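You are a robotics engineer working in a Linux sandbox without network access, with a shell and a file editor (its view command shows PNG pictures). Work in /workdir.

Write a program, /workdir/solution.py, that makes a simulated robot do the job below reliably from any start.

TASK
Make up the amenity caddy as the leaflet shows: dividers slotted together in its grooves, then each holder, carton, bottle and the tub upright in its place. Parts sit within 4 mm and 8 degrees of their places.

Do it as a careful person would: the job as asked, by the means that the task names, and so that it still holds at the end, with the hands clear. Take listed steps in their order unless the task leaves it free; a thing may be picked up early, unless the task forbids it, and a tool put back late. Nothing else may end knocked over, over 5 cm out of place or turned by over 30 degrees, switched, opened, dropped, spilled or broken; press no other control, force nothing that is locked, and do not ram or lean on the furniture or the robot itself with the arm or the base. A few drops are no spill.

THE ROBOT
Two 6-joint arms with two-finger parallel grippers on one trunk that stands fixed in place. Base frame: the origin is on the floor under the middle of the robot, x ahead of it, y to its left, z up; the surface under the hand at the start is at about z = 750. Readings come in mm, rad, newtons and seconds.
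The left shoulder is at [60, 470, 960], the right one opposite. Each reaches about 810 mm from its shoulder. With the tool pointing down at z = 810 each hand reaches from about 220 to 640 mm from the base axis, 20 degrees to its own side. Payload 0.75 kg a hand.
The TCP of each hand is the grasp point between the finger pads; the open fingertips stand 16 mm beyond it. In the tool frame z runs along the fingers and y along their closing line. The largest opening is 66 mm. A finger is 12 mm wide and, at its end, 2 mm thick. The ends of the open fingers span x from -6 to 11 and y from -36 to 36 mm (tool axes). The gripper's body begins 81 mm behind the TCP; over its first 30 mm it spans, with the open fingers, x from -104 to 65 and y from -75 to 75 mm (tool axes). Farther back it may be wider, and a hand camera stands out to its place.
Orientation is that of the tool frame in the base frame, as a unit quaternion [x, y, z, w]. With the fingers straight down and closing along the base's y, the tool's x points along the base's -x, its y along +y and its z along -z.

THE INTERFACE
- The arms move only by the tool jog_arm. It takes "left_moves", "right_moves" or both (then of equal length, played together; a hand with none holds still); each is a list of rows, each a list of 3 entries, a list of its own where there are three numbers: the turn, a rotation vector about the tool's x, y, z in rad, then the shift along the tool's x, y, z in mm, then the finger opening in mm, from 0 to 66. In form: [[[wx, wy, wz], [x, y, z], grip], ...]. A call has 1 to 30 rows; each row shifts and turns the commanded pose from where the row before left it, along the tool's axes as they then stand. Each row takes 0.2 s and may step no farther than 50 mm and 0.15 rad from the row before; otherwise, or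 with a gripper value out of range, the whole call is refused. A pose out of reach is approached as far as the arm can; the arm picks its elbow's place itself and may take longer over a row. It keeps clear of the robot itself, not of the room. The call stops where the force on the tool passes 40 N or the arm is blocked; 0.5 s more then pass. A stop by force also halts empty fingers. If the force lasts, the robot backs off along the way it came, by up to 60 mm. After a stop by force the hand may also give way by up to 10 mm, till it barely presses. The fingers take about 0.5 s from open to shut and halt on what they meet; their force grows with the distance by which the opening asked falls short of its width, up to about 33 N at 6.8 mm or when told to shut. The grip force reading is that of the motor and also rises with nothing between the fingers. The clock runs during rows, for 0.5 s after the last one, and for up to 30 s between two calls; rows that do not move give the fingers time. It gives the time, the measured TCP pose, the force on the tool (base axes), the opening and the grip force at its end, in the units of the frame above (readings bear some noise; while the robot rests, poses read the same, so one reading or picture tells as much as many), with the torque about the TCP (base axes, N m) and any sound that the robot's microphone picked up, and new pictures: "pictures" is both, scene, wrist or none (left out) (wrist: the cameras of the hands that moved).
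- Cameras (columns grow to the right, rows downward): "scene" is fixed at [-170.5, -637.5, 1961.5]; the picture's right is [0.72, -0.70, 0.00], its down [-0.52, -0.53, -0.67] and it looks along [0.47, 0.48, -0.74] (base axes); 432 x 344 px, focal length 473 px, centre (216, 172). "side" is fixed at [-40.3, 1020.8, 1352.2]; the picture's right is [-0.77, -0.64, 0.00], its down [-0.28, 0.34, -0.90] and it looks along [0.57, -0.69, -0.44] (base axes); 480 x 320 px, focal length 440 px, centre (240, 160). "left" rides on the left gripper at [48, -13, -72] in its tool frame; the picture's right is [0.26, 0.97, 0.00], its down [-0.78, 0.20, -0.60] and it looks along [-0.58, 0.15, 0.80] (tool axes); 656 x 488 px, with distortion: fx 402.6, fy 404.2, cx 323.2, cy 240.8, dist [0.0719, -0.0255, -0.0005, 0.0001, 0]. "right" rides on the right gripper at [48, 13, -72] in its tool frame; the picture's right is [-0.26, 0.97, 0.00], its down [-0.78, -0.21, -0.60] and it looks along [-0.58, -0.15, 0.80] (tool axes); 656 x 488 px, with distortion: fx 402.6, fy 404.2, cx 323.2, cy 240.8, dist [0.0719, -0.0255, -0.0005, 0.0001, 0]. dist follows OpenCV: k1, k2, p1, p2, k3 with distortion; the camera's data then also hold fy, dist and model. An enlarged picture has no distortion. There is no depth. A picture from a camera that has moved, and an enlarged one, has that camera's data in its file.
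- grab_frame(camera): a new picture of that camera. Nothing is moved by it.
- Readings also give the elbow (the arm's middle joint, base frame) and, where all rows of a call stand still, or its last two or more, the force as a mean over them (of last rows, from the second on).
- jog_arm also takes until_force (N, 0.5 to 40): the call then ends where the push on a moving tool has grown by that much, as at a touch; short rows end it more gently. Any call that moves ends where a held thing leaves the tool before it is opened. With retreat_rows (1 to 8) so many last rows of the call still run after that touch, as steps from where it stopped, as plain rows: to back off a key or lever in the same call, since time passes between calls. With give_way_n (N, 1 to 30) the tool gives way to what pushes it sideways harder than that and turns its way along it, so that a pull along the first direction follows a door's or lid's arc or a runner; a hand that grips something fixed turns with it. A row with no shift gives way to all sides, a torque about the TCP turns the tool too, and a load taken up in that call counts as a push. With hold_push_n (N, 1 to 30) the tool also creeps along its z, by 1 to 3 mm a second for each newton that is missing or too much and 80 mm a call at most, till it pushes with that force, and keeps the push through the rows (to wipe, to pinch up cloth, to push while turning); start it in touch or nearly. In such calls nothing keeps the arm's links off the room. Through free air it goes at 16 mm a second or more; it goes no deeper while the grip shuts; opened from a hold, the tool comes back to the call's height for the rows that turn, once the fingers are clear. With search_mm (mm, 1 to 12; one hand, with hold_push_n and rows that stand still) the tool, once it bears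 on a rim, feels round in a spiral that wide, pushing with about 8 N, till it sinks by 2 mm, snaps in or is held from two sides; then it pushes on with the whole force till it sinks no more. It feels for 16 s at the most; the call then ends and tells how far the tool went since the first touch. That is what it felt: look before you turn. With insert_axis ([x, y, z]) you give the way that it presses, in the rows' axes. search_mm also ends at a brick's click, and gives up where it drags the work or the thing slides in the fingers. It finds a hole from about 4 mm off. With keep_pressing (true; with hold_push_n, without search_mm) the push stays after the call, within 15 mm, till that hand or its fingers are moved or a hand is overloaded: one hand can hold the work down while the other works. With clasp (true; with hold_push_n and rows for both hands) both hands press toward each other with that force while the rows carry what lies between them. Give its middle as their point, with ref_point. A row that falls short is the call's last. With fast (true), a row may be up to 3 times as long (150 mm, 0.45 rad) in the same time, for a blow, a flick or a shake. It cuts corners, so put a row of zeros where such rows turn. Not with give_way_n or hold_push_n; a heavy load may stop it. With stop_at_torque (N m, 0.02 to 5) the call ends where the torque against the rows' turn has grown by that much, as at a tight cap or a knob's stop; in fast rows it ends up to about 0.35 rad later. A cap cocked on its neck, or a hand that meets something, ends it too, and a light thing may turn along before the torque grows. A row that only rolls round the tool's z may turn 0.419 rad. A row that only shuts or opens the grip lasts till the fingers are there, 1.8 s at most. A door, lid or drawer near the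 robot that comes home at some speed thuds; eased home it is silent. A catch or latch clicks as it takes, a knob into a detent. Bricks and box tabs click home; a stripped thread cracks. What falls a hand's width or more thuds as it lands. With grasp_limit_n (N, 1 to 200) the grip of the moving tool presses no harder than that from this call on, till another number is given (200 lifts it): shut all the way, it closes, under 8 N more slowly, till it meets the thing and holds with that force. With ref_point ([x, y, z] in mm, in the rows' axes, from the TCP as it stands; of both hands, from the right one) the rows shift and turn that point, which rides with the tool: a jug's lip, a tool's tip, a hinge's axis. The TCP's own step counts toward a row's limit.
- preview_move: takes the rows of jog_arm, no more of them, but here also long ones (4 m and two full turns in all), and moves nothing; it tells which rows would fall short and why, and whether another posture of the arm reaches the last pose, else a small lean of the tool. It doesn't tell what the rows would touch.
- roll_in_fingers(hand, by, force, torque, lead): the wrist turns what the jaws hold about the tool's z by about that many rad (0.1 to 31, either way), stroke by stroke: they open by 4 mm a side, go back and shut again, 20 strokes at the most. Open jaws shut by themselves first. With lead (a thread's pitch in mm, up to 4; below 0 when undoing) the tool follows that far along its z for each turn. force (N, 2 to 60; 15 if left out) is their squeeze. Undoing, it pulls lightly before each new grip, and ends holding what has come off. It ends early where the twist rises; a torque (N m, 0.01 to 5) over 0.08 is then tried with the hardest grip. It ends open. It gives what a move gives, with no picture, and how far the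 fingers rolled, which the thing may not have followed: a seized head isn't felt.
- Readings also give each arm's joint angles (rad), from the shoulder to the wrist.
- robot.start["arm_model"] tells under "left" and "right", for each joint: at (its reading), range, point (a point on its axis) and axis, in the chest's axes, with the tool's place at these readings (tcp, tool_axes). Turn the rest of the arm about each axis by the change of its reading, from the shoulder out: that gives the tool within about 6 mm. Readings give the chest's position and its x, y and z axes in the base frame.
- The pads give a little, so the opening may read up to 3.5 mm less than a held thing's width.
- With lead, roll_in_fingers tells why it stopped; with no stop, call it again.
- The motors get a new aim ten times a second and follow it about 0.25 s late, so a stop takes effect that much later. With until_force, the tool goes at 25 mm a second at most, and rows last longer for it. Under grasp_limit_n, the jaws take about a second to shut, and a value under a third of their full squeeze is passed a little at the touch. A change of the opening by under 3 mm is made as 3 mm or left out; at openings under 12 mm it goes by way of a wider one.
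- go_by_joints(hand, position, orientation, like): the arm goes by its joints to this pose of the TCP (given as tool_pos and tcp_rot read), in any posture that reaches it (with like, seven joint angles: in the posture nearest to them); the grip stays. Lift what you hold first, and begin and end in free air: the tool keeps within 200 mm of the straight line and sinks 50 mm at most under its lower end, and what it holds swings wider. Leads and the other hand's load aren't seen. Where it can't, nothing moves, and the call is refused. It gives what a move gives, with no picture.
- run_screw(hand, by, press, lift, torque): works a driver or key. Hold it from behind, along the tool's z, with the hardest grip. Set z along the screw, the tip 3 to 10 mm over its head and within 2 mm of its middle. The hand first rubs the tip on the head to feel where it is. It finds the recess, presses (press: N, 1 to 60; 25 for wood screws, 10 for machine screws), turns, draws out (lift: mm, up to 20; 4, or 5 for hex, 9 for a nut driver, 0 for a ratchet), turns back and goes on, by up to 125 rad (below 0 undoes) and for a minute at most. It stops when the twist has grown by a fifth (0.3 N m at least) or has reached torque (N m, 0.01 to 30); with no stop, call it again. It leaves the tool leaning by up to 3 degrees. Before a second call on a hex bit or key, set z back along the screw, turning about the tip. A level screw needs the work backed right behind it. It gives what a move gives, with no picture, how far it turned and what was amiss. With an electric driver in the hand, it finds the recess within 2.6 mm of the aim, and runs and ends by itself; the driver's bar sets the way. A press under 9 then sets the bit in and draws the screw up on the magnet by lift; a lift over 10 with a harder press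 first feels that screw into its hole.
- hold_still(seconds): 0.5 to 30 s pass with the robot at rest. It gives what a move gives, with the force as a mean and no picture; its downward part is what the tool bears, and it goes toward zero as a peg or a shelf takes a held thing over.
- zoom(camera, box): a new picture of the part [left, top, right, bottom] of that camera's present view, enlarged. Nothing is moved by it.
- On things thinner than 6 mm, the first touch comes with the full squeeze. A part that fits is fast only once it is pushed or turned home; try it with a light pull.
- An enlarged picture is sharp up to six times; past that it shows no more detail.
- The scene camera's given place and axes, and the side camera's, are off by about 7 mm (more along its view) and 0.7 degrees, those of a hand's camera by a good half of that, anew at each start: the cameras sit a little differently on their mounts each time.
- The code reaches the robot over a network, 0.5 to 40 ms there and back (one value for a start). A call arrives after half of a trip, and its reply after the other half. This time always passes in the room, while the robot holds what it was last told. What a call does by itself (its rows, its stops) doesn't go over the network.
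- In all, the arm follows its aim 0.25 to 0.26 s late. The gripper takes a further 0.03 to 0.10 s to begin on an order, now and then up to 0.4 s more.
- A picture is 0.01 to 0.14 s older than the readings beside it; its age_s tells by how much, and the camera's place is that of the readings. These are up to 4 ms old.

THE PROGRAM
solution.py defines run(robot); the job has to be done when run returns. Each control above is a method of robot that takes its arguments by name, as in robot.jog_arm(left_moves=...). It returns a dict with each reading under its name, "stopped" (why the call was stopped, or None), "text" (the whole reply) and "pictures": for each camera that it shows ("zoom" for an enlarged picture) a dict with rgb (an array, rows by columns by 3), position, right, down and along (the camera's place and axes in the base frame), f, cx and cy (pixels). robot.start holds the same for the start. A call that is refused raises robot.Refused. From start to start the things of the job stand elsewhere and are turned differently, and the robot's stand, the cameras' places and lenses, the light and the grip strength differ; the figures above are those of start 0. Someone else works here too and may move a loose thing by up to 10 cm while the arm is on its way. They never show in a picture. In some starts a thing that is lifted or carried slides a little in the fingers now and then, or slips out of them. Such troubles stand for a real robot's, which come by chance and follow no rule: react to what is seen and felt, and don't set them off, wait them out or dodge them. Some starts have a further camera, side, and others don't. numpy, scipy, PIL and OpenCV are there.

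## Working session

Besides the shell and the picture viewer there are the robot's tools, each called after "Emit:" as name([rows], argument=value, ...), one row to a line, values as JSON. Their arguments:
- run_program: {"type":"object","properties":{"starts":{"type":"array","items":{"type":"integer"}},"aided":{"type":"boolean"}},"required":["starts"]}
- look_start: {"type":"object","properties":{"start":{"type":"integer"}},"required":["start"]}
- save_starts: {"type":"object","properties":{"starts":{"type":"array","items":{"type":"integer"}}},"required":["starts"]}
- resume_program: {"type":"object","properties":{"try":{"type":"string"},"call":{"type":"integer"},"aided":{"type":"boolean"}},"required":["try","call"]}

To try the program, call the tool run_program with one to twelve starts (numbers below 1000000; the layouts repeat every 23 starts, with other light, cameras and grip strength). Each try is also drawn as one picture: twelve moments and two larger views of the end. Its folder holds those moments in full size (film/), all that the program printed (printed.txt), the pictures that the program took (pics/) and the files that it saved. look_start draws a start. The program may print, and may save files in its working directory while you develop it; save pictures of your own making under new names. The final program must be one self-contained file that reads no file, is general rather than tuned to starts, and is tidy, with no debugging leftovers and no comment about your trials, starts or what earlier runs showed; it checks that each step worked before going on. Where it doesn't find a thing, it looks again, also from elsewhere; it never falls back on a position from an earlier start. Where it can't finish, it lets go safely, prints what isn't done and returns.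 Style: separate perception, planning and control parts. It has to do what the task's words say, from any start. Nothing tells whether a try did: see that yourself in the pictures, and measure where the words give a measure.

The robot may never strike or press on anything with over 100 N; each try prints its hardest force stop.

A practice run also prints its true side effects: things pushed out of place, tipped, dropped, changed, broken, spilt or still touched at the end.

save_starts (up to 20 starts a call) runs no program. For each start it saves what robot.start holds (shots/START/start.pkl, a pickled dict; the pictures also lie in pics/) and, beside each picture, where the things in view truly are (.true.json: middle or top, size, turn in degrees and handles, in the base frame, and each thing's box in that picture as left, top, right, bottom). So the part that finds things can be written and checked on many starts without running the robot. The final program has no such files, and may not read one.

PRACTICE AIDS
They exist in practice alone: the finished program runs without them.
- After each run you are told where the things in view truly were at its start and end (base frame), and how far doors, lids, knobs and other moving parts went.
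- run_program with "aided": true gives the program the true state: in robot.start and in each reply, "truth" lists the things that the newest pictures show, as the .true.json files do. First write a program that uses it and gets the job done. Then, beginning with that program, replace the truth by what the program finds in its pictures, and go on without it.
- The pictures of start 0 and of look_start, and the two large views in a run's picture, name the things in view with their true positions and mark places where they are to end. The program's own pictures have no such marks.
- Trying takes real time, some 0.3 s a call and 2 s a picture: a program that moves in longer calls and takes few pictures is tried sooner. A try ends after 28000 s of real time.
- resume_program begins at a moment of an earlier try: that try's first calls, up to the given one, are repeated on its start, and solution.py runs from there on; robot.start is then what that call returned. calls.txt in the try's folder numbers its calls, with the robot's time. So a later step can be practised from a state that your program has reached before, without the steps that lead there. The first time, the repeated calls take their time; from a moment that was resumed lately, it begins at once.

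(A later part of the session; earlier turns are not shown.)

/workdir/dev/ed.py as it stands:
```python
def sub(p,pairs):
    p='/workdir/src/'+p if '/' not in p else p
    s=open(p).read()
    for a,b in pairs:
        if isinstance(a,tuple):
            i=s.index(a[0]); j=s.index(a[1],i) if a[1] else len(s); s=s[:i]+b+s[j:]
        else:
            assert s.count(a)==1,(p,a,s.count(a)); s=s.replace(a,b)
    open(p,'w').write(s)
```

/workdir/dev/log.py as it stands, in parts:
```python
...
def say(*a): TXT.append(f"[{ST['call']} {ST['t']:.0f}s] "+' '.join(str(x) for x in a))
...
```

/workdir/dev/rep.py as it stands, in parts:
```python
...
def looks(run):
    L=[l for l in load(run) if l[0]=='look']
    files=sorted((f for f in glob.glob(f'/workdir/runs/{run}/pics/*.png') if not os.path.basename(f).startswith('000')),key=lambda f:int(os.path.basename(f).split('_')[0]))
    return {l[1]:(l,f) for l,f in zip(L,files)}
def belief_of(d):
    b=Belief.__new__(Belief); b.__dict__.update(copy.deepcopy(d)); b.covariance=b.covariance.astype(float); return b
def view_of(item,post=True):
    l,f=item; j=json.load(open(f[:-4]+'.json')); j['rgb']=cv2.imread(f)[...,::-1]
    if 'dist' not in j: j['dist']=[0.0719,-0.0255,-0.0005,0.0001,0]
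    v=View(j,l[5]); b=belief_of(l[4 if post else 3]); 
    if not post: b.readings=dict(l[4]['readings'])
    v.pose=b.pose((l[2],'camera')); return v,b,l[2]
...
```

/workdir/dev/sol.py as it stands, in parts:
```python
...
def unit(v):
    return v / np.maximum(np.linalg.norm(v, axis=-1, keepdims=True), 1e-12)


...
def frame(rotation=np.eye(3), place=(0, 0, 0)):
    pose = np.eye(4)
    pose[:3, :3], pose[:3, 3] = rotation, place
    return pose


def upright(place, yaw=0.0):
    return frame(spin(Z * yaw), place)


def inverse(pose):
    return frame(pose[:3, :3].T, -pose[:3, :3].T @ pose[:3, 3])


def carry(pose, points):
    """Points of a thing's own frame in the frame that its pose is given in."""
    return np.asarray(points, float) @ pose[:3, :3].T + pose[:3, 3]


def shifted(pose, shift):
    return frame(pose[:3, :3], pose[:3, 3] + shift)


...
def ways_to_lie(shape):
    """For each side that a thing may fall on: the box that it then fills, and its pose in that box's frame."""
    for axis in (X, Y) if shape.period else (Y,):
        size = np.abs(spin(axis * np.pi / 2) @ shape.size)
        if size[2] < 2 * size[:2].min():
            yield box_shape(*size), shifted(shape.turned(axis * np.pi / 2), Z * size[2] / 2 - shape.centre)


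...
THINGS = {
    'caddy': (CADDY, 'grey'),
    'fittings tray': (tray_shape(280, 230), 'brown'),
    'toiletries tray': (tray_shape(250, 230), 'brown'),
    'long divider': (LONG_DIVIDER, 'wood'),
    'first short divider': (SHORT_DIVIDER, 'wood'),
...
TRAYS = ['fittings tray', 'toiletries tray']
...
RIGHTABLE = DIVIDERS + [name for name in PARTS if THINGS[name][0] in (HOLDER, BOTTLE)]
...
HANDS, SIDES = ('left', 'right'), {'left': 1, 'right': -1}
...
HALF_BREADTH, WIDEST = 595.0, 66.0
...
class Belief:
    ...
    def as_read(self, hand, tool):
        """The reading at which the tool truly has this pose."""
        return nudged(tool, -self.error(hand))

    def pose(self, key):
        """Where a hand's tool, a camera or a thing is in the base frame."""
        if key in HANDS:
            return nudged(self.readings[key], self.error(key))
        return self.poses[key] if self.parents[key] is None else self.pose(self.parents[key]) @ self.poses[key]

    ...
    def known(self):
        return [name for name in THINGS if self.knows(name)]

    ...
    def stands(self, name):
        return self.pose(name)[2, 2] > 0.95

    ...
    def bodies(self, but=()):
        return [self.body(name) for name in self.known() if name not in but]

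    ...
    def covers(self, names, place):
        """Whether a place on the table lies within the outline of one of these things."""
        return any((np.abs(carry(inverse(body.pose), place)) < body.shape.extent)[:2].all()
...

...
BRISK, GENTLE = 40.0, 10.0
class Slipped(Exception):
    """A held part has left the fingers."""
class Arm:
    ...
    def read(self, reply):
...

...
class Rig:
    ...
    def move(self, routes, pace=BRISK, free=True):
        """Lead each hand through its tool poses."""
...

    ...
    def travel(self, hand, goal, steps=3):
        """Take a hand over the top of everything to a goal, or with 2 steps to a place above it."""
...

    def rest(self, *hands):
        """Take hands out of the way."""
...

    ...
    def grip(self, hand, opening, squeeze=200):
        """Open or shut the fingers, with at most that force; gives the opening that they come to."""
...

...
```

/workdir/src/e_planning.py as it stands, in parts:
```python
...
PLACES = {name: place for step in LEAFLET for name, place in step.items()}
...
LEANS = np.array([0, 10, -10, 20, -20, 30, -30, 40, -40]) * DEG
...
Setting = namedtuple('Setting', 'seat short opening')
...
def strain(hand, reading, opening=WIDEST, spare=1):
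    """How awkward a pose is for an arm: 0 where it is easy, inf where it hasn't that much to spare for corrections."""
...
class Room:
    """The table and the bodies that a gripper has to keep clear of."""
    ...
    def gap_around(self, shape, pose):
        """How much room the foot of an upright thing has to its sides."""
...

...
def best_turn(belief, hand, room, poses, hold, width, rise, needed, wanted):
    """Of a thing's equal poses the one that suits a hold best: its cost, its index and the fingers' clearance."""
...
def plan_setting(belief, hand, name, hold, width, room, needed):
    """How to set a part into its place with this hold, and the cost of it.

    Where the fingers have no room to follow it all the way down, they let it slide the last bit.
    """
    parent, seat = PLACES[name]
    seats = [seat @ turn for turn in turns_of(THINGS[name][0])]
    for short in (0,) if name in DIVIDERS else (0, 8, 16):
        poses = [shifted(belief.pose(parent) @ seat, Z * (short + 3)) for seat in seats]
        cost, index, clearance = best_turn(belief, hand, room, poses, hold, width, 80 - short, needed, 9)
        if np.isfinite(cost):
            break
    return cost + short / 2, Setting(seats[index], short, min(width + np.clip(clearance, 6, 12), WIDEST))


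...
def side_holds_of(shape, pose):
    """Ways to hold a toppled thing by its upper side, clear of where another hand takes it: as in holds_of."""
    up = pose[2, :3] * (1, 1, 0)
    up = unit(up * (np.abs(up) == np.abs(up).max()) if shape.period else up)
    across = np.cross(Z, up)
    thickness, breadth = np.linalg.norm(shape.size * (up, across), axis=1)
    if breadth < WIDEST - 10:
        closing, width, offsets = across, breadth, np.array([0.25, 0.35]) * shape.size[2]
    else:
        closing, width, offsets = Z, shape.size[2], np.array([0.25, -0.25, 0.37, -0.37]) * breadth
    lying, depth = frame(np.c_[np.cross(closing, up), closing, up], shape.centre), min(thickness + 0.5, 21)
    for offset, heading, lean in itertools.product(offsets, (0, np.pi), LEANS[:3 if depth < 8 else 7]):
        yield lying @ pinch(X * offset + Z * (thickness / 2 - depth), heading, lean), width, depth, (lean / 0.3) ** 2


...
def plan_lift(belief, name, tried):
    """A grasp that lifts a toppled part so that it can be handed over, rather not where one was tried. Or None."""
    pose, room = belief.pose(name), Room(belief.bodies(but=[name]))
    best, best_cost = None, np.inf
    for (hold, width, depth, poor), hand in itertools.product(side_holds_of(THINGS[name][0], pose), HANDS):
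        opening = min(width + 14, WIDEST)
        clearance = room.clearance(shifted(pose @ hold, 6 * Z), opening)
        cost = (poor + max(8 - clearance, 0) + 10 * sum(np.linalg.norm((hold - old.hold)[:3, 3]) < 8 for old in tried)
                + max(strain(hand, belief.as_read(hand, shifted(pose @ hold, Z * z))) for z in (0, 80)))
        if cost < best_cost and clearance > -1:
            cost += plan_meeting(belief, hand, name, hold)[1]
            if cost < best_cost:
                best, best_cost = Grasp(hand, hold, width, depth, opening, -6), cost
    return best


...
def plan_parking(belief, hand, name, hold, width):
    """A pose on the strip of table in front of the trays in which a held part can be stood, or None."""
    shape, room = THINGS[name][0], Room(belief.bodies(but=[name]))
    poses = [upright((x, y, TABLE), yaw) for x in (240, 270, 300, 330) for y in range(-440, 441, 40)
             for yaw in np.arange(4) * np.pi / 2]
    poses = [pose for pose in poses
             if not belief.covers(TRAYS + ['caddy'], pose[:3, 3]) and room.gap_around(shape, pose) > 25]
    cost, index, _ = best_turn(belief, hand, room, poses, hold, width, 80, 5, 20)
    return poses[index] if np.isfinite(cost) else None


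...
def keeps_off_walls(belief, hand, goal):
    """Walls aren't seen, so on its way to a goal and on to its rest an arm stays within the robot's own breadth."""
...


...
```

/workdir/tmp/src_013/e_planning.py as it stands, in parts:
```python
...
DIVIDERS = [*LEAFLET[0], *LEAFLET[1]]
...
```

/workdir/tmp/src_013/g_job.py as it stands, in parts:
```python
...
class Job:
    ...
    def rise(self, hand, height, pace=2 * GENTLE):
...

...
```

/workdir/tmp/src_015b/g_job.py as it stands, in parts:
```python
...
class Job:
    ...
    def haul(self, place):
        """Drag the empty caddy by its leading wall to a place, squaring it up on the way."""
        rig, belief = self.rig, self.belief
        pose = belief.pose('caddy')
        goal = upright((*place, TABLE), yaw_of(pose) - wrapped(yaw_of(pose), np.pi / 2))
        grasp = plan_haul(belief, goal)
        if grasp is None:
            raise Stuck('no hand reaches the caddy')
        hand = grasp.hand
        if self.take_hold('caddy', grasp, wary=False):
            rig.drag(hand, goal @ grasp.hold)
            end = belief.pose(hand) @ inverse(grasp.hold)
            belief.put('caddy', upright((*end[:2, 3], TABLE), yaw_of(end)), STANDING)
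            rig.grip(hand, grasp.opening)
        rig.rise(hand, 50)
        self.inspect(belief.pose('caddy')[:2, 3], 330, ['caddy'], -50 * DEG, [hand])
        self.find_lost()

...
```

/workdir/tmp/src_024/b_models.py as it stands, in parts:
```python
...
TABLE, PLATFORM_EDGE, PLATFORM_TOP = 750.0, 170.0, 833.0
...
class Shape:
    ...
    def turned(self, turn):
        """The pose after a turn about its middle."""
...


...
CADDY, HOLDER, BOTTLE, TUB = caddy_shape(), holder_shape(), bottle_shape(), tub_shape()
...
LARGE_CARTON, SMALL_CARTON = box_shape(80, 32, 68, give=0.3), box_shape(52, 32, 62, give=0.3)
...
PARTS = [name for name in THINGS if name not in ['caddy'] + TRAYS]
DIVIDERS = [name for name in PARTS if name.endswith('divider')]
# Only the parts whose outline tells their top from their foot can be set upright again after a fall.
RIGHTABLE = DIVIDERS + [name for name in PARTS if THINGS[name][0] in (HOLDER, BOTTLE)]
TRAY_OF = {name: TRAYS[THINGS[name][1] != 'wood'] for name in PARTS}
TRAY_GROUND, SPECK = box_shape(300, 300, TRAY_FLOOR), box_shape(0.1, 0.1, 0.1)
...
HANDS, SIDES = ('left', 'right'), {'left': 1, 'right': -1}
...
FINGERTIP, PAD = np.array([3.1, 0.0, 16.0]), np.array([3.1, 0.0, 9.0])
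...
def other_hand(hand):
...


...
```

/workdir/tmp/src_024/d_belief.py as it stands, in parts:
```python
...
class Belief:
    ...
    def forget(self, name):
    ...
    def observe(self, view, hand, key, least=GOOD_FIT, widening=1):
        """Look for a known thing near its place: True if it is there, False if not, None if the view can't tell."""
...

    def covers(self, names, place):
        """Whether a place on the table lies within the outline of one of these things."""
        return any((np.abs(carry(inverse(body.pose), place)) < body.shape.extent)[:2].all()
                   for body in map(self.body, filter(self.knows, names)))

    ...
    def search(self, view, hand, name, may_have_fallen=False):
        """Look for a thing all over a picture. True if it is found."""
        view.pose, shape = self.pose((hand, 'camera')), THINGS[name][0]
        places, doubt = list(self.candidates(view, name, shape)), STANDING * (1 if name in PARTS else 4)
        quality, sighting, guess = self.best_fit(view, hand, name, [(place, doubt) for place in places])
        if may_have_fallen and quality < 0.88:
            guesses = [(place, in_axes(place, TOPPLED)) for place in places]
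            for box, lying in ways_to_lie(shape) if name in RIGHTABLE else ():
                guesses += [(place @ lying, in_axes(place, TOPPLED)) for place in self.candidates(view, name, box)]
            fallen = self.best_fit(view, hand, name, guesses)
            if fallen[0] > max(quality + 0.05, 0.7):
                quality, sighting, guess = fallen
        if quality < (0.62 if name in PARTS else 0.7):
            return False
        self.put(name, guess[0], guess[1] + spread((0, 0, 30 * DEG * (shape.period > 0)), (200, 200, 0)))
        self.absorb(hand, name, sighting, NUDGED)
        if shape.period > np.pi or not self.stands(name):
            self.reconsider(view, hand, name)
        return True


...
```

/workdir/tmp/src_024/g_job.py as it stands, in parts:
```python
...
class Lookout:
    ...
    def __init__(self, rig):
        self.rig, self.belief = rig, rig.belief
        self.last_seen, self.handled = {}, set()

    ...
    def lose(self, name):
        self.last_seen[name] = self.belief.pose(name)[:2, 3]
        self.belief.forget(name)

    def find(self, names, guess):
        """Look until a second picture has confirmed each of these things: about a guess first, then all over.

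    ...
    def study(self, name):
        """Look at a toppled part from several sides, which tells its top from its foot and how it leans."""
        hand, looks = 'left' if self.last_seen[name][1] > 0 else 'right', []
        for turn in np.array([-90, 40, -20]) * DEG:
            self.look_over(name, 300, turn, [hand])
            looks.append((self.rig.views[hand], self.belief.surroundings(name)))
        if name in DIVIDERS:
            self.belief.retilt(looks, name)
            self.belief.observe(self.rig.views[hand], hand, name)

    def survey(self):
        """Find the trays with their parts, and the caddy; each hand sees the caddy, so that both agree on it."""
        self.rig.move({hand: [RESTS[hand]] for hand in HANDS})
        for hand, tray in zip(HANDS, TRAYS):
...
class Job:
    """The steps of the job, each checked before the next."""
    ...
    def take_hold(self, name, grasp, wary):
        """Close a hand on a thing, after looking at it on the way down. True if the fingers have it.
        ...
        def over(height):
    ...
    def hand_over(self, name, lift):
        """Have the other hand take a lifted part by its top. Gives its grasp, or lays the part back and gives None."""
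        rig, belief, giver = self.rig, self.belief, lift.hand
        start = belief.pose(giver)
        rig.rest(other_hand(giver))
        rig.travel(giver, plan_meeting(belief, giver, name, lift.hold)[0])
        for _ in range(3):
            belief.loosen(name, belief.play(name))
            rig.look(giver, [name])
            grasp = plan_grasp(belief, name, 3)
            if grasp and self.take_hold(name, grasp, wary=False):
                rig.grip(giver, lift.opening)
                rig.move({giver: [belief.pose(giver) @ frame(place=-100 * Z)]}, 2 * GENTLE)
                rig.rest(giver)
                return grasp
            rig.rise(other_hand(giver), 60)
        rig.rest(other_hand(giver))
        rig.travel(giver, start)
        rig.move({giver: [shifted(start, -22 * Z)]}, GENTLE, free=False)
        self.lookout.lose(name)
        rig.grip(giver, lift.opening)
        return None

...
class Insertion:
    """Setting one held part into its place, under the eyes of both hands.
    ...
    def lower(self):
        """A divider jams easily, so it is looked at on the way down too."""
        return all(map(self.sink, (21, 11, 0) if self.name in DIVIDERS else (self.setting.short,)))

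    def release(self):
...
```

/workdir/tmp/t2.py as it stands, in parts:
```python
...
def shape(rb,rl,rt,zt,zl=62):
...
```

```bash
cd /workdir && python3 - <<'E'
import sys; sys.path.insert(0,'dev')
from ed import sub
sub('e_planning.py',[
("""    for short in (0,) if name in DIVIDERS else (0, 8, 16):
""","""    for short in (0, 8, 16):
"""),
("""    return cost + short / 2, Setting(seats[index], short, min(width + np.clip(clearance, 6, 12), WIDEST))
""","""    cost += short * (2 if name in DIVIDERS else 0.5)
    return cost, Setting(seats[index], short, min(width + np.clip(clearance, 6, 12), WIDEST))
"""),
("""    for (hold, width, depth, poor), hand in itertools.product(side_holds_of(THINGS[name][0], pose), HANDS):
        opening = min(width + 14, WIDEST)
        clearance = room.clearance(shifted(pose @ hold, 6 * Z), opening)
        cost = (poor + max(8 - clearance, 0) + 10 * sum(np.linalg.norm((hold - old.hold)[:3, 3]) < 8 for old in tried)
                + max(strain(hand, belief.as_read(hand, shifted(pose @ hold, Z * z))) for z in (0, 80)))
""","""    holds = side_holds_of(THINGS[name][0], pose)
    for (hold, width, depth, poor), hand, spare in itertools.product(holds, HANDS, (14, 9, 6)):
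        opening = min(width + spare, WIDEST)
        clearance = room.clearance(shifted(pose @ hold, 6 * Z), opening)
        cost = (poor + 14 - spare + max(8 - clearance, 0)
                + 10 * sum(np.linalg.norm((hold - old.hold)[:3, 3]) < 8 for old in tried)
                + max(strain(hand, belief.as_read(hand, shifted(pose @ hold, Z * z))) for z in (0, 80)))
"""),
("""    \"\"\"A pose on the strip of table in front of the trays in which a held part can be stood, or None.\"\"\"
""","""    \"\"\"A pose in front of the trays in which a held part can be stood, best with room to fall over. Or None.\"\"\"
"""),
("""    poses = [pose for pose in poses
             if not belief.covers(TRAYS + ['caddy'], pose[:3, 3]) and room.gap_around(shape, pose) > 25]
    cost, index, _ = best_turn(belief, hand, room, poses, hold, width, 80, 5, 20)
    return poses[index] if np.isfinite(cost) else None
""","""    poses = [pose for pose in poses if not belief.covers(TRAYS + ['caddy'], pose[:3, 3])]
    for gap in (65, 25):
        roomy = [pose for pose in poses if room.gap_around(shape, pose) > gap]
        cost, index, _ = best_turn(belief, hand, room, roomy, hold, width, 80, 5, 20)
        if np.isfinite(cost):
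            return roomy[index]
    return None
"""),
])
sub('g_job.py',[
("""        return all(map(self.sink, (21, 11, 0) if self.name in DIVIDERS else (self.setting.short,)))
""","""        stages = [height for height in (21, 11) if self.name in DIVIDERS and height > self.setting.short + 4]
        return all(map(self.sink, stages + [self.setting.short]))
"""),
])
E
./build.sh; cat > tmp/q2.py <<'E'
import sys; sys.path.insert(0,'/workdir/dev')
from rep import *
np.set_printoptions(precision=2,suppress=True,linewidth=200)
LL=looks('024_start145'); name='second short divider'
b=belief_of(LL[162][0][4]); hold=inverse(b.poses[name])
print(plan_setting(b,'left',name,hold,4,Room(b.bodies(but=[name])),1.0))
print(plan_parking(b,'left',name,hold,4))
b=belief_of(LL[180][0][4]); g=plan_lift(b,name,[]); print(g, b.pose(name), carry(b.pose('fittings tray'),THINGS['fittings tray'][0].corners)[:,0].min())
LL=looks('023_start119'); 
for c in sorted(LL):
    b=belief_of(LL[c][0][4])
    for n in b.known():
        if not b.stands(n) and n=='shampoo': last=(c,n,b)
print(last[0],plan_lift(last[2],last[1],[]))
E
OMP_NUM_THREADS=1 python3 tmp/q2.py; cat dev/x6.py dev/x7.py
```

```text
(np.float64(21.02741309640243), Setting(seat=array([[ 0. , -1. ,  0. , 58.5],
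       [ 1. ,  0. ,  0. ,  0. ],
       [ 0. ,  0. ,  1. , 10. ],
       [ 0. ,  0. ,  0. ,  1. ]]), short=8, opening=np.float64(10.0)))
[[ -0.   1.   0. 270.]
 [ -1.  -0.   0. 280.]
 [  0.   0.   1. 750.]
 [  0.   0.   0.   1.]]
Grasp(hand='left', hold=array([[  1.  ,  -0.  ,   0.  , -41.21],
       [  0.  ,   0.  ,   1.  , -13.5 ],
       [ -0.  ,  -1.  ,   0.  ,  17.  ],
       [  0.  ,   0.  ,   0.  ,   1.  ]]), width=np.float64(34.0), depth=np.float64(4.5), opening=np.float64(40.0), margin=-6) [[  0.04   0.     1.   318.1 ]
 [ -1.    -0.     0.04 244.13]
 [  0.    -1.     0.   751.43]
 [  0.     0.     0.     1.  ]] 354.975092790909
397 None
# drop some parts once after lifting, in a shortened job
_once=set(); _r=Insertion.run; _rng=[None]
DROP=DIVIDERS
for _n in ['first holder','shampoo','conditioner','second holder','tub','soap','shower cap','dental kit','shower gel','lotion']: PLACES.pop(_n)
def _run_ins(self):
    rig,belief,h,name=self.rig,self.belief,self.hand,self.name
    if _rng[0] is None: _rng[0]=np.random.default_rng(int(abs(rig.robot.start['left_tool_pos'][0]*10+rig.robot.start['right_tool_pos'][1]*7)))
    rng=_rng[0]
    if name in DROP and name not in _once:
        _once.add(name)
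        goal=shifted(belief.pose(h),unit((np.array([300,0,0])-belief.pose(h)[:3,3])*(1,1,0))*rng.uniform(0,30)+Z*rng.uniform(25,75))
        rig.move({h:[shifted(belief.pose(h),Z*(goal[2,3]-belief.pose(h)[2,3])),goal]})
        say('DROP',name,belief.pose(name)[:3,3]); print('DROP',name)
        rig.grip(h,self.grasp.width+4); raise Slipped(h)
    return _r(self)
Insertion.run=_run_ins
Job.push_caddy_back=lambda *a: None
# topple holders and bottles once after lifting, in a shortened job
_once=set(); _r=Insertion.run; _rng=[None]
DROP=['first holder','shampoo','tub','soap']
for _n in ['second holder','shower cap','dental kit','conditioner','shower gel','lotion']+DIVIDERS[1:]*0: PLACES.pop(_n)
def _run_ins(self):
    rig,belief,h,name=self.rig,self.belief,self.hand,self.name
    if _rng[0] is None: _rng[0]=np.random.default_rng(int(abs(rig.robot.start['left_tool_pos'][0]*10+rig.robot.start['right_tool_pos'][1]*7)))
    rng=_rng[0]
    if name in DROP and name not in _once:
        _once.add(name)
        room=Room(belief.bodies(but=[name]+TRAYS)); here=belief.pose(h); best=None
        ty=belief.pose(TRAY_OF[name])[1,3]; tx=belief.pose(TRAY_OF[name])[0,3]
        for _ in range(6000):
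            spot=np.array([rng.uniform(330,520),ty+rng.uniform(-160,120)*SIDES[h],TABLE])
            bank={'first holder':72,'shampoo':55}.get(name,0)
            if not bank: spot[1]=ty-SIDES[h]*(125+rng.uniform(-8,8))
            if room.gap_around(BOTTLE,upright(spot))<(45 if bank else 25): continue
            part=frame(tool_rotation(rng.uniform(-np.pi,np.pi),0,rng.choice([-1,1])*bank*DEG)@(here[:3,:3].T@belief.pose(name)[:3,:3]),spot+Z*(rng.uniform(60,100) if bank else 40))
            tool=part@inverse(belief.poses[name])
            if strain(h,tool,spare=2)<3 and Room(belief.bodies(but=[name])).clearance(tool,66)>12 and keeps_off_walls(belief,h,tool): best=tool; break
        if best is None: print('no topple',name); return _r(self)
        rig.travel(h,best)
        say('DROP',name,belief.pose(name)[:3,3]); print('DROP',name)
        rig.grip(h,66); raise Slipped(h)
    return _r(self)
Insertion.run=_run_ins
Job.push_caddy_back=lambda *a: None
```

```bash
cd /workdir && cat tmp/d4.py; grep -l "DROP tub" runs/02[123]_*/log.txt; for f in $(grep -l "DROP tub" runs/02[123]_*/log.txt); do echo $f; grep -A40 "DROP tub\|DROP soap" $f | grep "DROP\|search" | cut -c1-120 | head -12; done
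```

```text
import sys; sys.path.insert(0,'/workdir/dev')
from rep import *
np.set_printoptions(precision=1,suppress=True)
def fix(b): b.facing={}; return b
for run,name,calls in (('022_start118','first holder',(170,174,176,178,184)),('022_start119','first holder',(236,238)),('022_start116','first holder',(195,)),('022_start117','first holder',(192,)),('017_start111','first holder',(245,247,249,251)),
   ('022_start116','shampoo',(241,243)),('022_start117','shampoo',(240,242)),('022_start117','conditioner',(363,365)),('022_start116','conditioner',(312,))):
    LL=looks(run)
    for c in calls:
        v,b,h=view_of(LL[c]); b.forget(name); fix(b); t=time.time()
        r=b.search(v,h,name,True)
        print(run,c,name,r,*((carry(b.pose(name),THINGS[name][0].centre),f"t{np.degrees(np.arccos(b.pose(name)[2,2])):.0f}",b.facing.get(name)) if r else ()),f'{time.time()-t:.1f}s')
runs/023_start118/log.txt
runs/023_start121/log.txt
runs/023_start122/log.txt
runs/023_start118/log.txt
[247 374s] DROP tub [ 362.4 -180.5  789. ]
[252 387s] search tub True [ 358.3 -185.9  755.8] -0 t18 
[297 452s] DROP soap [ 467.5 -164.6  790.6]
[301 462s] search soap True [ 469.3 -119.6  759.1] 92 t17 
runs/023_start121/log.txt
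[224 313s] DROP tub [ 501.7 -126.4  790.1]
[229 327s] search tub False
[231 331s] search tub False
[233 334s] search tub False
[235 339s] search tub True [517.4 -98.9 751.7] 12 t42 [ 0.   0.  -2.9 -2.9]
[237 343s] search tub False
[239 347s] search tub False
[242 355s] search tub False
[245 363s] search tub False
runs/023_start122/log.txt
[300 448s] DROP tub [ 502.2 -111.6  788.9]
[304 457s] search tub False
[306 461s] search tub False
[308 465s] search tub False
[310 470s] search tub True [509.2 -81.3 751.6] 12 t39 [ 0.   0.  -4.4 -4.4]
[312 475s] search tub False
[314 479s] search tub False
[317 487s] search tub False
[320 496s] search tub False
```

```bash
cd /workdir && python3 - <<'E'
import sys; sys.path.insert(0,'dev')
from ed import sub
sub('d_belief.py',[("for box, lying in ways_to_lie(shape) if name in RIGHTABLE else ():","for box, lying in ways_to_lie(shape):")])
E
./build.sh; cat > tmp/d5.py <<'E'
import sys; sys.path.insert(0,'/workdir/dev')
from rep import *
np.set_printoptions(precision=1,suppress=True)
for run,name,calls in (('023_start121','tub',(229,231,233,235,237,239,242,245)),('023_start122','tub',(304,306,308,310,312,314,317,320)),('023_start118','tub',(252,)),('023_start118','soap',(301,303,305,307,309))):
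    LL=looks(run)
    for c in calls:
        if c not in LL: continue
        v,b,h=view_of(LL[c]); b.forget(name); t=time.time()
        r=b.search(v,h,name,True)
        print(run,c,name,r,*((carry(b.pose(name),THINGS[name][0].centre),'z axis',b.pose(name)[:3,2],b.facing.get(name)) if r else ()),f'{time.time()-t:.1f}s')
E
OMP_NUM_THREADS=1 python3 tmp/d5.py; grep -o "teal cotton pad tub[^;]*;\|purple soap[^;]*;" runs/023_start1{18,21,22}/*.txt | head -20
```

```text
023_start121 229 tub True [495.2 -75.5 789.5] z axis [-0. -1.  0.] [10.7 10.7  0.   0. ] 1.9s
023_start121 231 tub True [505.9 -76.7 778. ] z axis [ 0.1  1.  -0. ] [  0.    0.  -19.6 -19.6] 1.9s
023_start121 233 tub True [505.4 -74.8 779.3] z axis [-0. -1. -0.] [15.8 15.8  0.   0. ] 1.8s
023_start121 235 tub True [508.9 -72.4 770. ] z axis [ 0. -1. -0.] [24.1 24.1  0.   0. ] 2.1s
023_start121 237 tub True [500.7 -74.2 784.1] z axis [-0. -1. -0.] [15.5 15.5  0.   0. ] 1.7s
023_start121 239 tub True [506.  -76.8 777.7] z axis [ 0.1  1.  -0. ] [ 0.   0.  -9.9 -9.9] 2.1s
023_start121 242 tub True [494.7 -73.5 785.2] z axis [-0.1 -1.   0. ] [20.5 20.5  0.   0. ] 2.2s
023_start121 245 tub True [505.3 -77.3 778.3] z axis [0. 1. 0.] [  0.    0.  -14.7 -14.7] 1.9s
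023_start122 304 tub True [494.5 -59.7 781. ] z axis [-0. -1. -0.] [6.4 6.4 0.  0. ] 2.1s
023_start122 306 tub True [496.6 -61.4 778.9] z axis [ 0.1  1.  -0. ] [ 0.   0.  -9.3 -9.3] 2.1s
023_start122 308 tub True [486.9 -58.1 785.2] z axis [-0. -1. -0.] [10.3 10.3  0.   0. ] 2.4s
023_start122 310 tub True [502.2 -55.  771.5] z axis [-0.1 -1.   0.1] [17.1 17.1  0.   0. ] 1.9s
023_start122 312 tub True [497.8 -59.5 777.3] z axis [-0. -1. -0.] [11.5 11.5  0.   0. ] 2.0s
023_start122 314 tub True [498.5 -59.6 776.5] z axis [ 0.  1. -0.] [5.2 5.2 0.  0. ] 2.0s
023_start122 317 tub True [487.5 -58.7 784.2] z axis [-0. -1.  0.] [8.5 8.5 0.  0. ] 2.3s
023_start122 320 tub False 1.2s
023_start118 252 tub True [ 347.  -186.1  790.9] z axis [-0.3 -0.   1. ] None 2.0s
023_start118 301 soap True [ 481.1 -122.3  766. ] z axis [ 0. -1.  0.] [0. 0. 0. 0.] 1.1s
023_start118 303 soap True [ 481.3 -121.9  765.3] z axis [ 0. -1.  0.] [0. 0. 0. 0.] 1.2s
023_start118 305 soap False 1.5s
023_start118 307 soap True [ 491.1 -124.   759.2] z axis [ 0. -1.  0.] [0. 0. 0. 0.] 2.1s
```

```bash
cd /workdir && python3 - <<'E'
import sys; sys.path.insert(0,'dev')
from ed import sub
sub('b_models.py',[("""# Only the parts whose outline tells their top from their foot can be set upright again after a fall.
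RIGHTABLE = DIVIDERS + [name for name in PARTS if THINGS[name][0] in (HOLDER, BOTTLE)]
""","""# The outline of these parts doesn't tell their top from their foot.
PLAIN = [name for name in PARTS if THINGS[name][0] in (TUB, LARGE_CARTON, SMALL_CARTON)]
""")])
sub('d_belief.py',[("""    def covers(self, names, place):
""","""    def point_away(self, name, place):
        \"\"\"A thing that tips over lands with its top away from the place where it stood.\"\"\"
        body = self.body(name)
        away = unit(carry(body.pose, body.shape.centre)[:2] - place)
        if body.pose[:3, 2] @ (*away, 2) < 0:
            self.poses[name] = self.poses[name] @ body.shape.turned(X * np.pi)

    def covers(self, names, place):
""")])
sub('e_planning.py',[("""    lying, depth = frame(np.c_[np.cross(closing, up), closing, up], shape.centre), min(thickness + 0.5, 21)
    for offset, heading, lean in itertools.product(offsets, (0, np.pi), LEANS[:3 if depth < 8 else 7]):
""","""    if width > WIDEST - 10:
        return
    lying = frame(np.c_[np.cross(closing, up), closing, up], shape.centre)
    depth = min(thickness + 0.5, 21) if shape.period else thickness / 2 + 5.5
    for offset, heading, lean in itertools.product(offsets, (0, np.pi), LEANS[:3 if depth < 8 else 7]):
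""")])
sub('g_job.py',[("self.last_seen, self.handled = {}, set()","self.last_seen, self.stood_at, self.handled = {}, {}, set()"),
("""        self.last_seen[name] = self.belief.pose(name)[:2, 3]
        self.belief.forget(name)
""","""        self.last_seen[name] = self.belief.pose(name)[:2, 3]
        if self.belief.stands(name) or name not in self.stood_at:
            self.stood_at[name] = self.last_seen[name]
        self.belief.forget(name)
"""),
("""            self.belief.observe(self.rig.views[hand], hand, name)

    def survey""","""            self.belief.observe(self.rig.views[hand], hand, name)
        elif name in PLAIN and name in self.stood_at:
            self.belief.point_away(name, self.stood_at[name])

    def survey"""),
("""            if grasp and self.take_hold(name, grasp, wary=False):
                rig.grip(giver, lift.opening)
                rig.move({giver: [belief.pose(giver) @ frame(place=-100 * Z)]}, 2 * GENTLE)
                rig.rest(giver)
                return grasp
            rig.rise(other_hand(giver), 60)
""","""            if grasp is None:
                continue
            if self.take_hold(name, grasp, wary=False):
                rig.grip(giver, lift.opening)
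                rig.move({giver: [belief.pose(giver) @ frame(place=-100 * Z)]}, 2 * GENTLE)
                rig.rest(giver)
                return grasp
            rig.rise(grasp.hand, 60)
"""),
])
E
cat > dev/x8.py <<'E'
# bad holds on the short dividers, toppled tub and soap, in a shortened job
exec(open('/dev/null').read())
_once=set(); _th=Job.take_hold; _r=Insertion.run; _rng=[None]; _rel=Insertion.release
for _n in ['first holder','shampoo','second holder','shower cap','dental kit','conditioner','shower gel','lotion']: PLACES.pop(_n)
def _take(self,name,grasp,wary):
    if name in DIVIDERS[1:] and ('g',name) not in _once:
        tips=carry(grasp.hold,FINGERTIP); want=(7 if name==DIVIDERS[1] else 3.5) if tips[0]>0 else (-22 if name==DIVIDERS[1] else -19)
        g=grasp._replace(hold=shifted(grasp.hold,np.array([want-tips[0],0,13-tips[2]])))
        r=_th(self,name,g,wary)
        if r: _once.add(('g',name))
        return r
    return _th(self,name,grasp,wary)
Job.take_hold=_take
def _release(self):
    r=_rel(self); print('release',self.name,'short',self.setting.short,r); say('release',self.name,'short',self.setting.short,r)
    if self.name==DIVIDERS[1] and 'again' not in _once: _once.add('again'); return False
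    return r
Insertion.release=_release
def _run_ins(self):
    rig,belief,h,name=self.rig,self.belief,self.hand,self.name
    if _rng[0] is None: _rng[0]=np.random.default_rng(int(abs(rig.robot.start['left_tool_pos'][0]*10+rig.robot.start['right_tool_pos'][1]*7)))
    rng=_rng[0]
    if name in ('tub','soap') and name not in _once:
        _once.add(name)
        room=Room(belief.bodies(but=[name]+TRAYS)); here=belief.pose(h); best=None
        ty=belief.pose(TRAY_OF[name])[1,3]
        for _ in range(6000):
            spot=np.array([rng.uniform(330,520),ty-SIDES[h]*(125+rng.uniform(0,12)),TABLE])
            if room.gap_around(BOTTLE,upright(spot))<25: continue
            part=upright(spot+Z*40,rng.choice([0,np.pi])+rng.uniform(-.3,.3))
            tool=part@inverse(belief.poses[name])
            if strain(h,tool,spare=2)<3 and Room(belief.bodies(but=[name])).clearance(tool,66)>12 and keeps_off_walls(belief,h,tool): best=tool; break
        if best is None: print('no topple',name); return _r(self)
        rig.travel(h,best)
        say('DROP',name,belief.pose(name)[:3,3]); print('DROP',name)
        rig.grip(h,66); raise Slipped(h)
    return _r(self)
Insertion.run=_run_ins
Job.push_caddy_back=lambda *a: None
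E
sed -i 2d dev/x8.py; ./build.sh dev/log.py dev/x8.py; awk 'length>120{print FILENAME": "FNR}' src/*.py; grep -n RIGHTABLE src/*.py; python3 -c "import solution"
```

```text
(no output)
```

Emit:
run_program(starts=[145,121,122,135,138,141])

```text
start 145: the program ran to its end; ended at 580 s after 376 calls; force stops 0; side effects: none; picture: runs/025_start145/film.png
truly, at the start (base frame, mm): amenity caddy middle [511.0, 54.0, 772.0], turned -86.0 degrees; long divider middle [462.0, 340.0, 772.0], turned -90.0 degrees; short divider middle [402.0, 408.0, 772.0], turned -90.0 degrees; short divider middle [402.0, 272.0, 772.0], turned -90.0 degrees; bottle holder middle [542.0, 400.0, 779.0], turned -90.0 degrees; bottle holder middle [532.0, 303.0, 779.0], turned -20.0 degrees; orange shampoo bottle middle [550.0, -274.0, 802.0], turned -90.0 degrees; white conditioner bottle middle [550.0, -158.0, 802.0], turned -90.0 degrees; green shower gel bottle middle [550.0, -332.0, 802.0], turned -90.0 degrees; pink lotion bottle middle [550.0, -216.0, 802.0], turned -90.0 degrees; blue dental kit carton middle [412.0, -300.0, 789.0], turned -90.0 degrees; yellow shower cap carton middle [412.0, -190.0, 789.0], turned -90.0 degrees; purple soap carton middle [480.0, -185.0, 786.0], turned -90.0 degrees; teal cotton pad tub middle [480.0, -300.0, 792.0], turned -90.0 degrees; fittings tray middle [480.0, 340.0, 759.0], turned -90.0 degrees; toiletries tray middle [480.0, -245.0, 755.0], turned -90.0 degrees
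truly, at the end (base frame, mm): amenity caddy middle [296.0, -1.0, 772.0], turned -90.0 degrees; long divider middle [287.0, -1.0, 777.0], turned -90.0 degrees; short divider middle [297.0, 28.0, 777.0], turned 0.0 degrees; short divider middle [296.0, -59.0, 777.0], turned -1.0 degrees; bottle holder middle [542.0, 400.0, 779.0], turned -90.0 degrees; bottle holder middle [532.0, 303.0, 779.0], turned -20.0 degrees; orange shampoo bottle middle [550.0, -274.0, 802.0], turned -90.0 degrees; white conditioner bottle middle [550.0, -158.0, 802.0], turned -90.0 degrees; green shower gel bottle middle [550.0, -332.0, 802.0], turned -90.0 degrees; pink lotion bottle middle [550.0, -216.0, 802.0], turned -90.0 degrees; blue dental kit carton middle [412.0, -300.0, 789.0], turned -90.0 degrees; yellow shower cap carton middle [412.0, -190.0, 789.0], turned -90.0 degrees; purple soap carton middle [267.0, -88.0, 791.0], turned 90.0 degrees; teal cotton pad tub middle [317.0, -88.0, 797.0], turned 176.0 degrees; fittings tray middle [481.0, 340.0, 759.0], turned -90.0 degrees; toiletries tray middle [480.0, -245.0, 755.0], turned -90.0 degrees
release long divider short 0 True
release first short divider short 16 True
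release first short divider short 0 True
release second short divider short 16 True
DROP tub
release tub short 0 True
DROP soap
release soap short 0 True
calls 376 pics 135 sim 580s real 1349s cpu 46s

start 121: the program ran to its end; ended at 488 s after 338 calls; force stops 0; side effects: none; picture: runs/025_start121/film.png
truly, at the start (base frame, mm): amenity caddy middle [530.0, 29.0, 772.0], turned -84.0 degrees; long divider middle [462.0, 340.0, 772.0], turned -90.0 degrees; short divider middle [402.0, 408.0, 772.0], turned -90.0 degrees; short divider middle [402.0, 272.0, 772.0], turned -90.0 degrees; bottle holder middle [542.0, 400.0, 779.0], turned -90.0 degrees; bottle holder middle [542.0, 280.0, 779.0], turned -90.0 degrees; orange shampoo bottle middle [556.0, -282.0, 802.0], turned -89.0 degrees; white conditioner bottle middle [554.0, -166.0, 802.0], turned -89.0 degrees; green shower gel bottle middle [557.0, -340.0, 802.0], turned -89.0 degrees; pink lotion bottle middle [555.0, -224.0, 802.0], turned -89.0 degrees; blue dental kit carton middle [418.0, -310.0, 789.0], turned -89.0 degrees; yellow shower cap carton middle [416.0, -200.0, 789.0], turned -89.0 degrees; purple soap carton middle [484.0, -194.0, 786.0], turned -89.0 degrees; teal cotton pad tub middle [486.0, -309.0, 792.0], turned -89.0 degrees; toiletries tray middle [485.0, -254.0, 755.0], turned -89.0 degrees; fittings tray middle [480.0, 340.0, 759.0], turned -90.0 degrees
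truly, at the end (base frame, mm): amenity caddy middle [308.0, 33.0, 772.0], turned -87.0 degrees; long divider middle [298.0, 32.0, 777.0], turned -87.0 degrees; short divider middle [311.0, -25.0, 777.0], turned 3.0 degrees; short divider middle [306.0, 63.0, 777.0], turned 3.0 degrees; bottle holder middle [540.0, 400.0, 779.0], turned -90.0 degrees; bottle holder middle [540.0, 280.0, 779.0], turned -90.0 degrees; orange shampoo bottle middle [556.0, -282.0, 802.0], turned -89.0 degrees; white conditioner bottle middle [554.0, -166.0, 802.0], turned -89.0 degrees; green shower gel bottle middle [557.0, -340.0, 802.0], turned -89.0 degrees; pink lotion bottle middle [555.0, -224.0, 802.0], turned -89.0 degrees; blue dental kit carton middle [418.0, -310.0, 789.0], turned -89.0 degrees; yellow shower cap carton middle [416.0, -200.0, 789.0], turned -89.0 degrees; purple soap carton middle [282.0, -56.0, 791.0], turned -86.0 degrees; teal cotton pad tub middle [333.0, -55.0, 797.0], turned -157.0 degrees; fittings tray middle [477.0, 340.0, 759.0], turned -90.0 degrees; toiletries tray middle [485.0, -254.0, 755.0], turned -89.0 degrees
release long divider short 0 True
release first short divider short 0 True
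release first short divider short 0 True
release second short divider short 8 True
DROP tub
release tub short 0 True
DROP soap
release soap short 0 True
calls 338 pics 121 sim 488s real 1126s cpu 34s

start 122: the program ran to its end; ended at 508 s after 350 calls; force stops 0; side effects: none; picture: runs/025_start122/film.png
truly, at the start (base frame, mm): amenity caddy middle [511.0, 54.0, 772.0], turned -86.0 degrees; long divider middle [462.0, 340.0, 772.0], turned -90.0 degrees; short divider middle [402.0, 408.0, 772.0], turned -90.0 degrees; short divider middle [402.0, 272.0, 772.0], turned -90.0 degrees; bottle holder middle [542.0, 400.0, 779.0], turned -90.0 degrees; bottle holder middle [532.0, 303.0, 779.0], turned -20.0 degrees; orange shampoo bottle middle [550.0, -274.0, 802.0], turned -90.0 degrees; white conditioner bottle middle [550.0, -158.0, 802.0], turned -90.0 degrees; green shower gel bottle middle [550.0, -332.0, 802.0], turned -90.0 degrees; pink lotion bottle middle [550.0, -216.0, 802.0], turned -90.0 degrees; blue dental kit carton middle [412.0, -300.0, 789.0], turned -90.0 degrees; yellow shower cap carton middle [412.0, -190.0, 789.0], turned -90.0 degrees; purple soap carton middle [480.0, -185.0, 786.0], turned -90.0 degrees; teal cotton pad tub middle [480.0, -300.0, 792.0], turned -90.0 degrees; toiletries tray middle [480.0, -245.0, 755.0], turned -90.0 degrees; fittings tray middle [480.0, 340.0, 759.0], turned -90.0 degrees
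truly, at the end (base frame, mm): amenity caddy middle [288.0, -19.0, 772.0], turned -91.0 degrees; long divider middle [278.0, -19.0, 777.0], turned -90.0 degrees; short divider middle [289.0, 11.0, 777.0], turned 0.0 degrees; short divider middle [288.0, -77.0, 777.0], turned -1.0 degrees; bottle holder middle [542.0, 399.0, 779.0], turned -90.0 degrees; bottle holder middle [532.0, 303.0, 779.0], turned -20.0 degrees; orange shampoo bottle middle [550.0, -274.0, 802.0], turned -90.0 degrees; white conditioner bottle middle [550.0, -158.0, 802.0], turned -90.0 degrees; green shower gel bottle middle [550.0, -332.0, 802.0], turned -90.0 degrees; pink lotion bottle middle [550.0, -216.0, 802.0], turned -90.0 degrees; blue dental kit carton middle [412.0, -300.0, 789.0], turned -90.0 degrees; yellow shower cap carton middle [412.0, -190.0, 789.0], turned -90.0 degrees; purple soap carton middle [260.0, -105.0, 791.0], turned 90.0 degrees; teal cotton pad tub middle [309.0, -107.0, 797.0], turned 157.0 degrees; fittings tray middle [480.0, 340.0, 759.0], turned -91.0 degrees; toiletries tray middle [480.0, -245.0, 755.0], turned -90.0 degrees
release long divider short 0 True
release first short divider short 0 True
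release first short divider short 0 True
release second short divider short 16 True
DROP tub
release tub short 0 True
DROP soap
release soap short 8 True
calls 350 pics 126 sim 508s real 1106s cpu 41s

start 135: the program ran to its end; ended at 512 s after 348 calls; force stops 0; side effects: none; picture: runs/025_start135/film.png
truly, at the start (base frame, mm): amenity caddy middle [493.0, 91.0, 772.0], turned -94.0 degrees; long divider middle [468.0, 397.0, 772.0], turned -91.0 degrees; short divider middle [410.0, 466.0, 772.0], turned -91.0 degrees; short divider middle [406.0, 330.0, 772.0], turned -91.0 degrees; bottle holder middle [556.0, 472.0, 779.0], turned -122.0 degrees; bottle holder middle [532.0, 353.0, 779.0], turned -137.0 degrees; orange shampoo bottle middle [550.0, -224.0, 802.0], turned -90.0 degrees; white conditioner bottle middle [550.0, -108.0, 802.0], turned -90.0 degrees; green shower gel bottle middle [550.0, -282.0, 802.0], turned -90.0 degrees; pink lotion bottle middle [550.0, -166.0, 802.0], turned -90.0 degrees; blue dental kit carton middle [412.0, -250.0, 789.0], turned -90.0 degrees; yellow shower cap carton middle [412.0, -140.0, 789.0], turned -90.0 degrees; purple soap carton middle [488.0, -170.0, 786.0], turned 76.0 degrees; teal cotton pad tub middle [480.0, -250.0, 792.0], turned -90.0 degrees; toiletries tray middle [480.0, -195.0, 755.0], turned -90.0 degrees; fittings tray middle [486.0, 396.0, 759.0], turned -91.0 degrees
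truly, at the end (base frame, mm): amenity caddy middle [292.0, 2.0, 772.0], turned -89.0 degrees; long divider middle [282.0, 2.0, 777.0], turned -89.0 degrees; short divider middle [293.0, -56.0, 777.0], turned 1.0 degrees; short divider middle [291.0, 32.0, 777.0], turned 1.0 degrees; bottle holder middle [556.0, 472.0, 779.0], turned -122.0 degrees; bottle holder middle [532.0, 353.0, 779.0], turned -137.0 degrees; orange shampoo bottle middle [550.0, -224.0, 802.0], turned -90.0 degrees; white conditioner bottle middle [550.0, -108.0, 802.0], turned -90.0 degrees; green shower gel bottle middle [550.0, -282.0, 802.0], turned -90.0 degrees; pink lotion bottle middle [550.0, -166.0, 802.0], turned -90.0 degrees; blue dental kit carton middle [412.0, -250.0, 789.0], turned -90.0 degrees; yellow shower cap carton middle [412.0, -140.0, 789.0], turned -90.0 degrees; purple soap carton middle [264.0, -88.0, 791.0], turned -89.0 degrees; teal cotton pad tub middle [314.0, -88.0, 797.0], turned 157.0 degrees; fittings tray middle [487.0, 396.0, 759.0], turned -92.0 degrees; toiletries tray middle [480.0, -195.0, 755.0], turned -90.0 degrees
release long divider short 0 True
release first short divider short 0 True
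release first short divider short 0 True
release second short divider short 16 True
DROP tub
release tub short 0 True
DROP soap
release soap short 0 True
calls 348 pics 122 sim 512s real 1076s cpu 36s

start 138: the program ran to its end; ended at 555 s after 395 calls; force stops 0; side effects: none; picture: runs/025_start138/film.png
truly, at the start (base frame, mm): amenity caddy middle [527.0, -12.0, 772.0], turned -96.0 degrees; long divider middle [462.0, 290.0, 772.0], turned -90.0 degrees; short divider middle [402.0, 358.0, 772.0], turned -90.0 degrees; short divider middle [402.0, 222.0, 772.0], turned -90.0 degrees; bottle holder middle [542.0, 350.0, 779.0], turned -90.0 degrees; bottle holder middle [526.0, 237.0, 779.0], turned 66.0 degrees; orange shampoo bottle middle [558.0, -323.0, 802.0], turned -89.0 degrees; white conditioner bottle middle [555.0, -208.0, 802.0], turned -89.0 degrees; green shower gel bottle middle [559.0, -381.0, 802.0], turned -89.0 degrees; pink lotion bottle middle [556.0, -266.0, 802.0], turned -89.0 degrees; blue dental kit carton middle [420.0, -353.0, 789.0], turned -89.0 degrees; yellow shower cap carton middle [417.0, -243.0, 789.0], turned -89.0 degrees; purple soap carton middle [485.0, -236.0, 786.0], turned -89.0 degrees; teal cotton pad tub middle [493.0, -323.0, 792.0], turned 68.0 degrees; toiletries tray middle [487.0, -296.0, 755.0], turned -89.0 degrees; folded teal t-shirt middle [505.0, -598.0, 781.0], turned -89.0 degrees
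truly, at the end (base frame, mm): amenity caddy middle [312.0, -13.0, 772.0], turned -90.0 degrees; long divider middle [302.0, -13.0, 777.0], turned -90.0 degrees; short divider middle [312.0, 17.0, 777.0], turned 0.0 degrees; short divider middle [311.0, -71.0, 777.0], turned 0.0 degrees; bottle holder middle [541.0, 350.0, 779.0], turned -90.0 degrees; bottle holder middle [525.0, 237.0, 779.0], turned 66.0 degrees; orange shampoo bottle middle [558.0, -323.0, 802.0], turned -89.0 degrees; white conditioner bottle middle [555.0, -208.0, 802.0], turned -89.0 degrees; green shower gel bottle middle [559.0, -381.0, 802.0], turned -89.0 degrees; pink lotion bottle middle [556.0, -266.0, 802.0], turned -89.0 degrees; blue dental kit carton middle [420.0, -353.0, 789.0], turned -89.0 degrees; yellow shower cap carton middle [417.0, -243.0, 789.0], turned -89.0 degrees; purple soap carton middle [281.0, -101.0, 791.0], turned -90.0 degrees; teal cotton pad tub middle [332.0, -102.0, 797.0], turned -30.0 degrees; fittings tray middle [479.0, 290.0, 759.0], turned -90.0 degrees; toiletries tray middle [487.0, -296.0, 755.0], turned -89.0 degrees
release long divider short 0 True
release first short divider short 0 True
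release first short divider short 0 True
release second short divider short 16 True
DROP tub
release tub short 0 True
DROP soap
release soap short 0 True
calls 395 pics 141 sim 555s real 1309s cpu 40s

start 141: the program ran to its end; ended at 736 s after 506 calls; force stops 0; side effects: none; picture: runs/025_start141/film.png
truly, at the start (base frame, mm): amenity caddy middle [526.0, -13.0, 772.0], turned 90.0 degrees; long divider middle [466.0, 291.0, 772.0], turned -89.0 degrees; short divider middle [405.0, 358.0, 772.0], turned -89.0 degrees; short divider middle [408.0, 222.0, 772.0], turned -89.0 degrees; bottle holder middle [530.0, 350.0, 779.0], turned -98.0 degrees; bottle holder middle [547.0, 232.0, 779.0], turned -89.0 degrees; orange shampoo bottle middle [550.0, -324.0, 802.0], turned -90.0 degrees; white conditioner bottle middle [550.0, -208.0, 802.0], turned -90.0 degrees; green shower gel bottle middle [550.0, -382.0, 802.0], turned -90.0 degrees; pink lotion bottle middle [550.0, -266.0, 802.0], turned -90.0 degrees; blue dental kit carton middle [412.0, -350.0, 789.0], turned -90.0 degrees; yellow shower cap carton middle [412.0, -240.0, 789.0], turned -90.0 degrees; purple soap carton middle [472.0, -227.0, 786.0], turned -138.0 degrees; teal cotton pad tub middle [480.0, -350.0, 792.0], turned -90.0 degrees; toiletries tray middle [480.0, -295.0, 755.0], turned -90.0 degrees; fittings tray middle [484.0, 291.0, 759.0], turned -89.0 degrees
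truly, at the end (base frame, mm): amenity caddy middle [307.0, -11.0, 772.0], turned 91.0 degrees; long divider middle [317.0, -11.0, 777.0], turned 91.0 degrees; short divider middle [308.0, -41.0, 777.0], turned -179.0 degrees; short divider middle [306.0, 46.0, 777.0], turned -179.0 degrees; bottle holder middle [530.0, 350.0, 779.0], turned -98.0 degrees; bottle holder middle [547.0, 232.0, 779.0], turned -89.0 degrees; orange shampoo bottle middle [550.0, -324.0, 802.0], turned -90.0 degrees; white conditioner bottle middle [550.0, -208.0, 802.0], turned -90.0 degrees; green shower gel bottle middle [550.0, -382.0, 802.0], turned -90.0 degrees; pink lotion bottle middle [550.0, -266.0, 802.0], turned -90.0 degrees; blue dental kit carton middle [412.0, -350.0, 789.0], turned -90.0 degrees; yellow shower cap carton middle [412.0, -240.0, 789.0], turned -90.0 degrees; purple soap carton middle [335.0, 77.0, 791.0], turned 91.0 degrees; teal cotton pad tub middle [286.0, 77.0, 797.0], turned -137.0 degrees; fittings tray middle [484.0, 291.0, 759.0], turned -89.0 degrees; toiletries tray middle [480.0, -295.0, 755.0], turned -90.0 degrees
release long divider short 0 True
release first short divider short 0 True
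release first short divider short 0 True
release second short divider short 0 False
release second short divider short 0 True
DROP tub
release tub short 0 True
DROP soap
release soap short 0 True
calls 506 pics 184 sim 736s real 1869s cpu 59s
```

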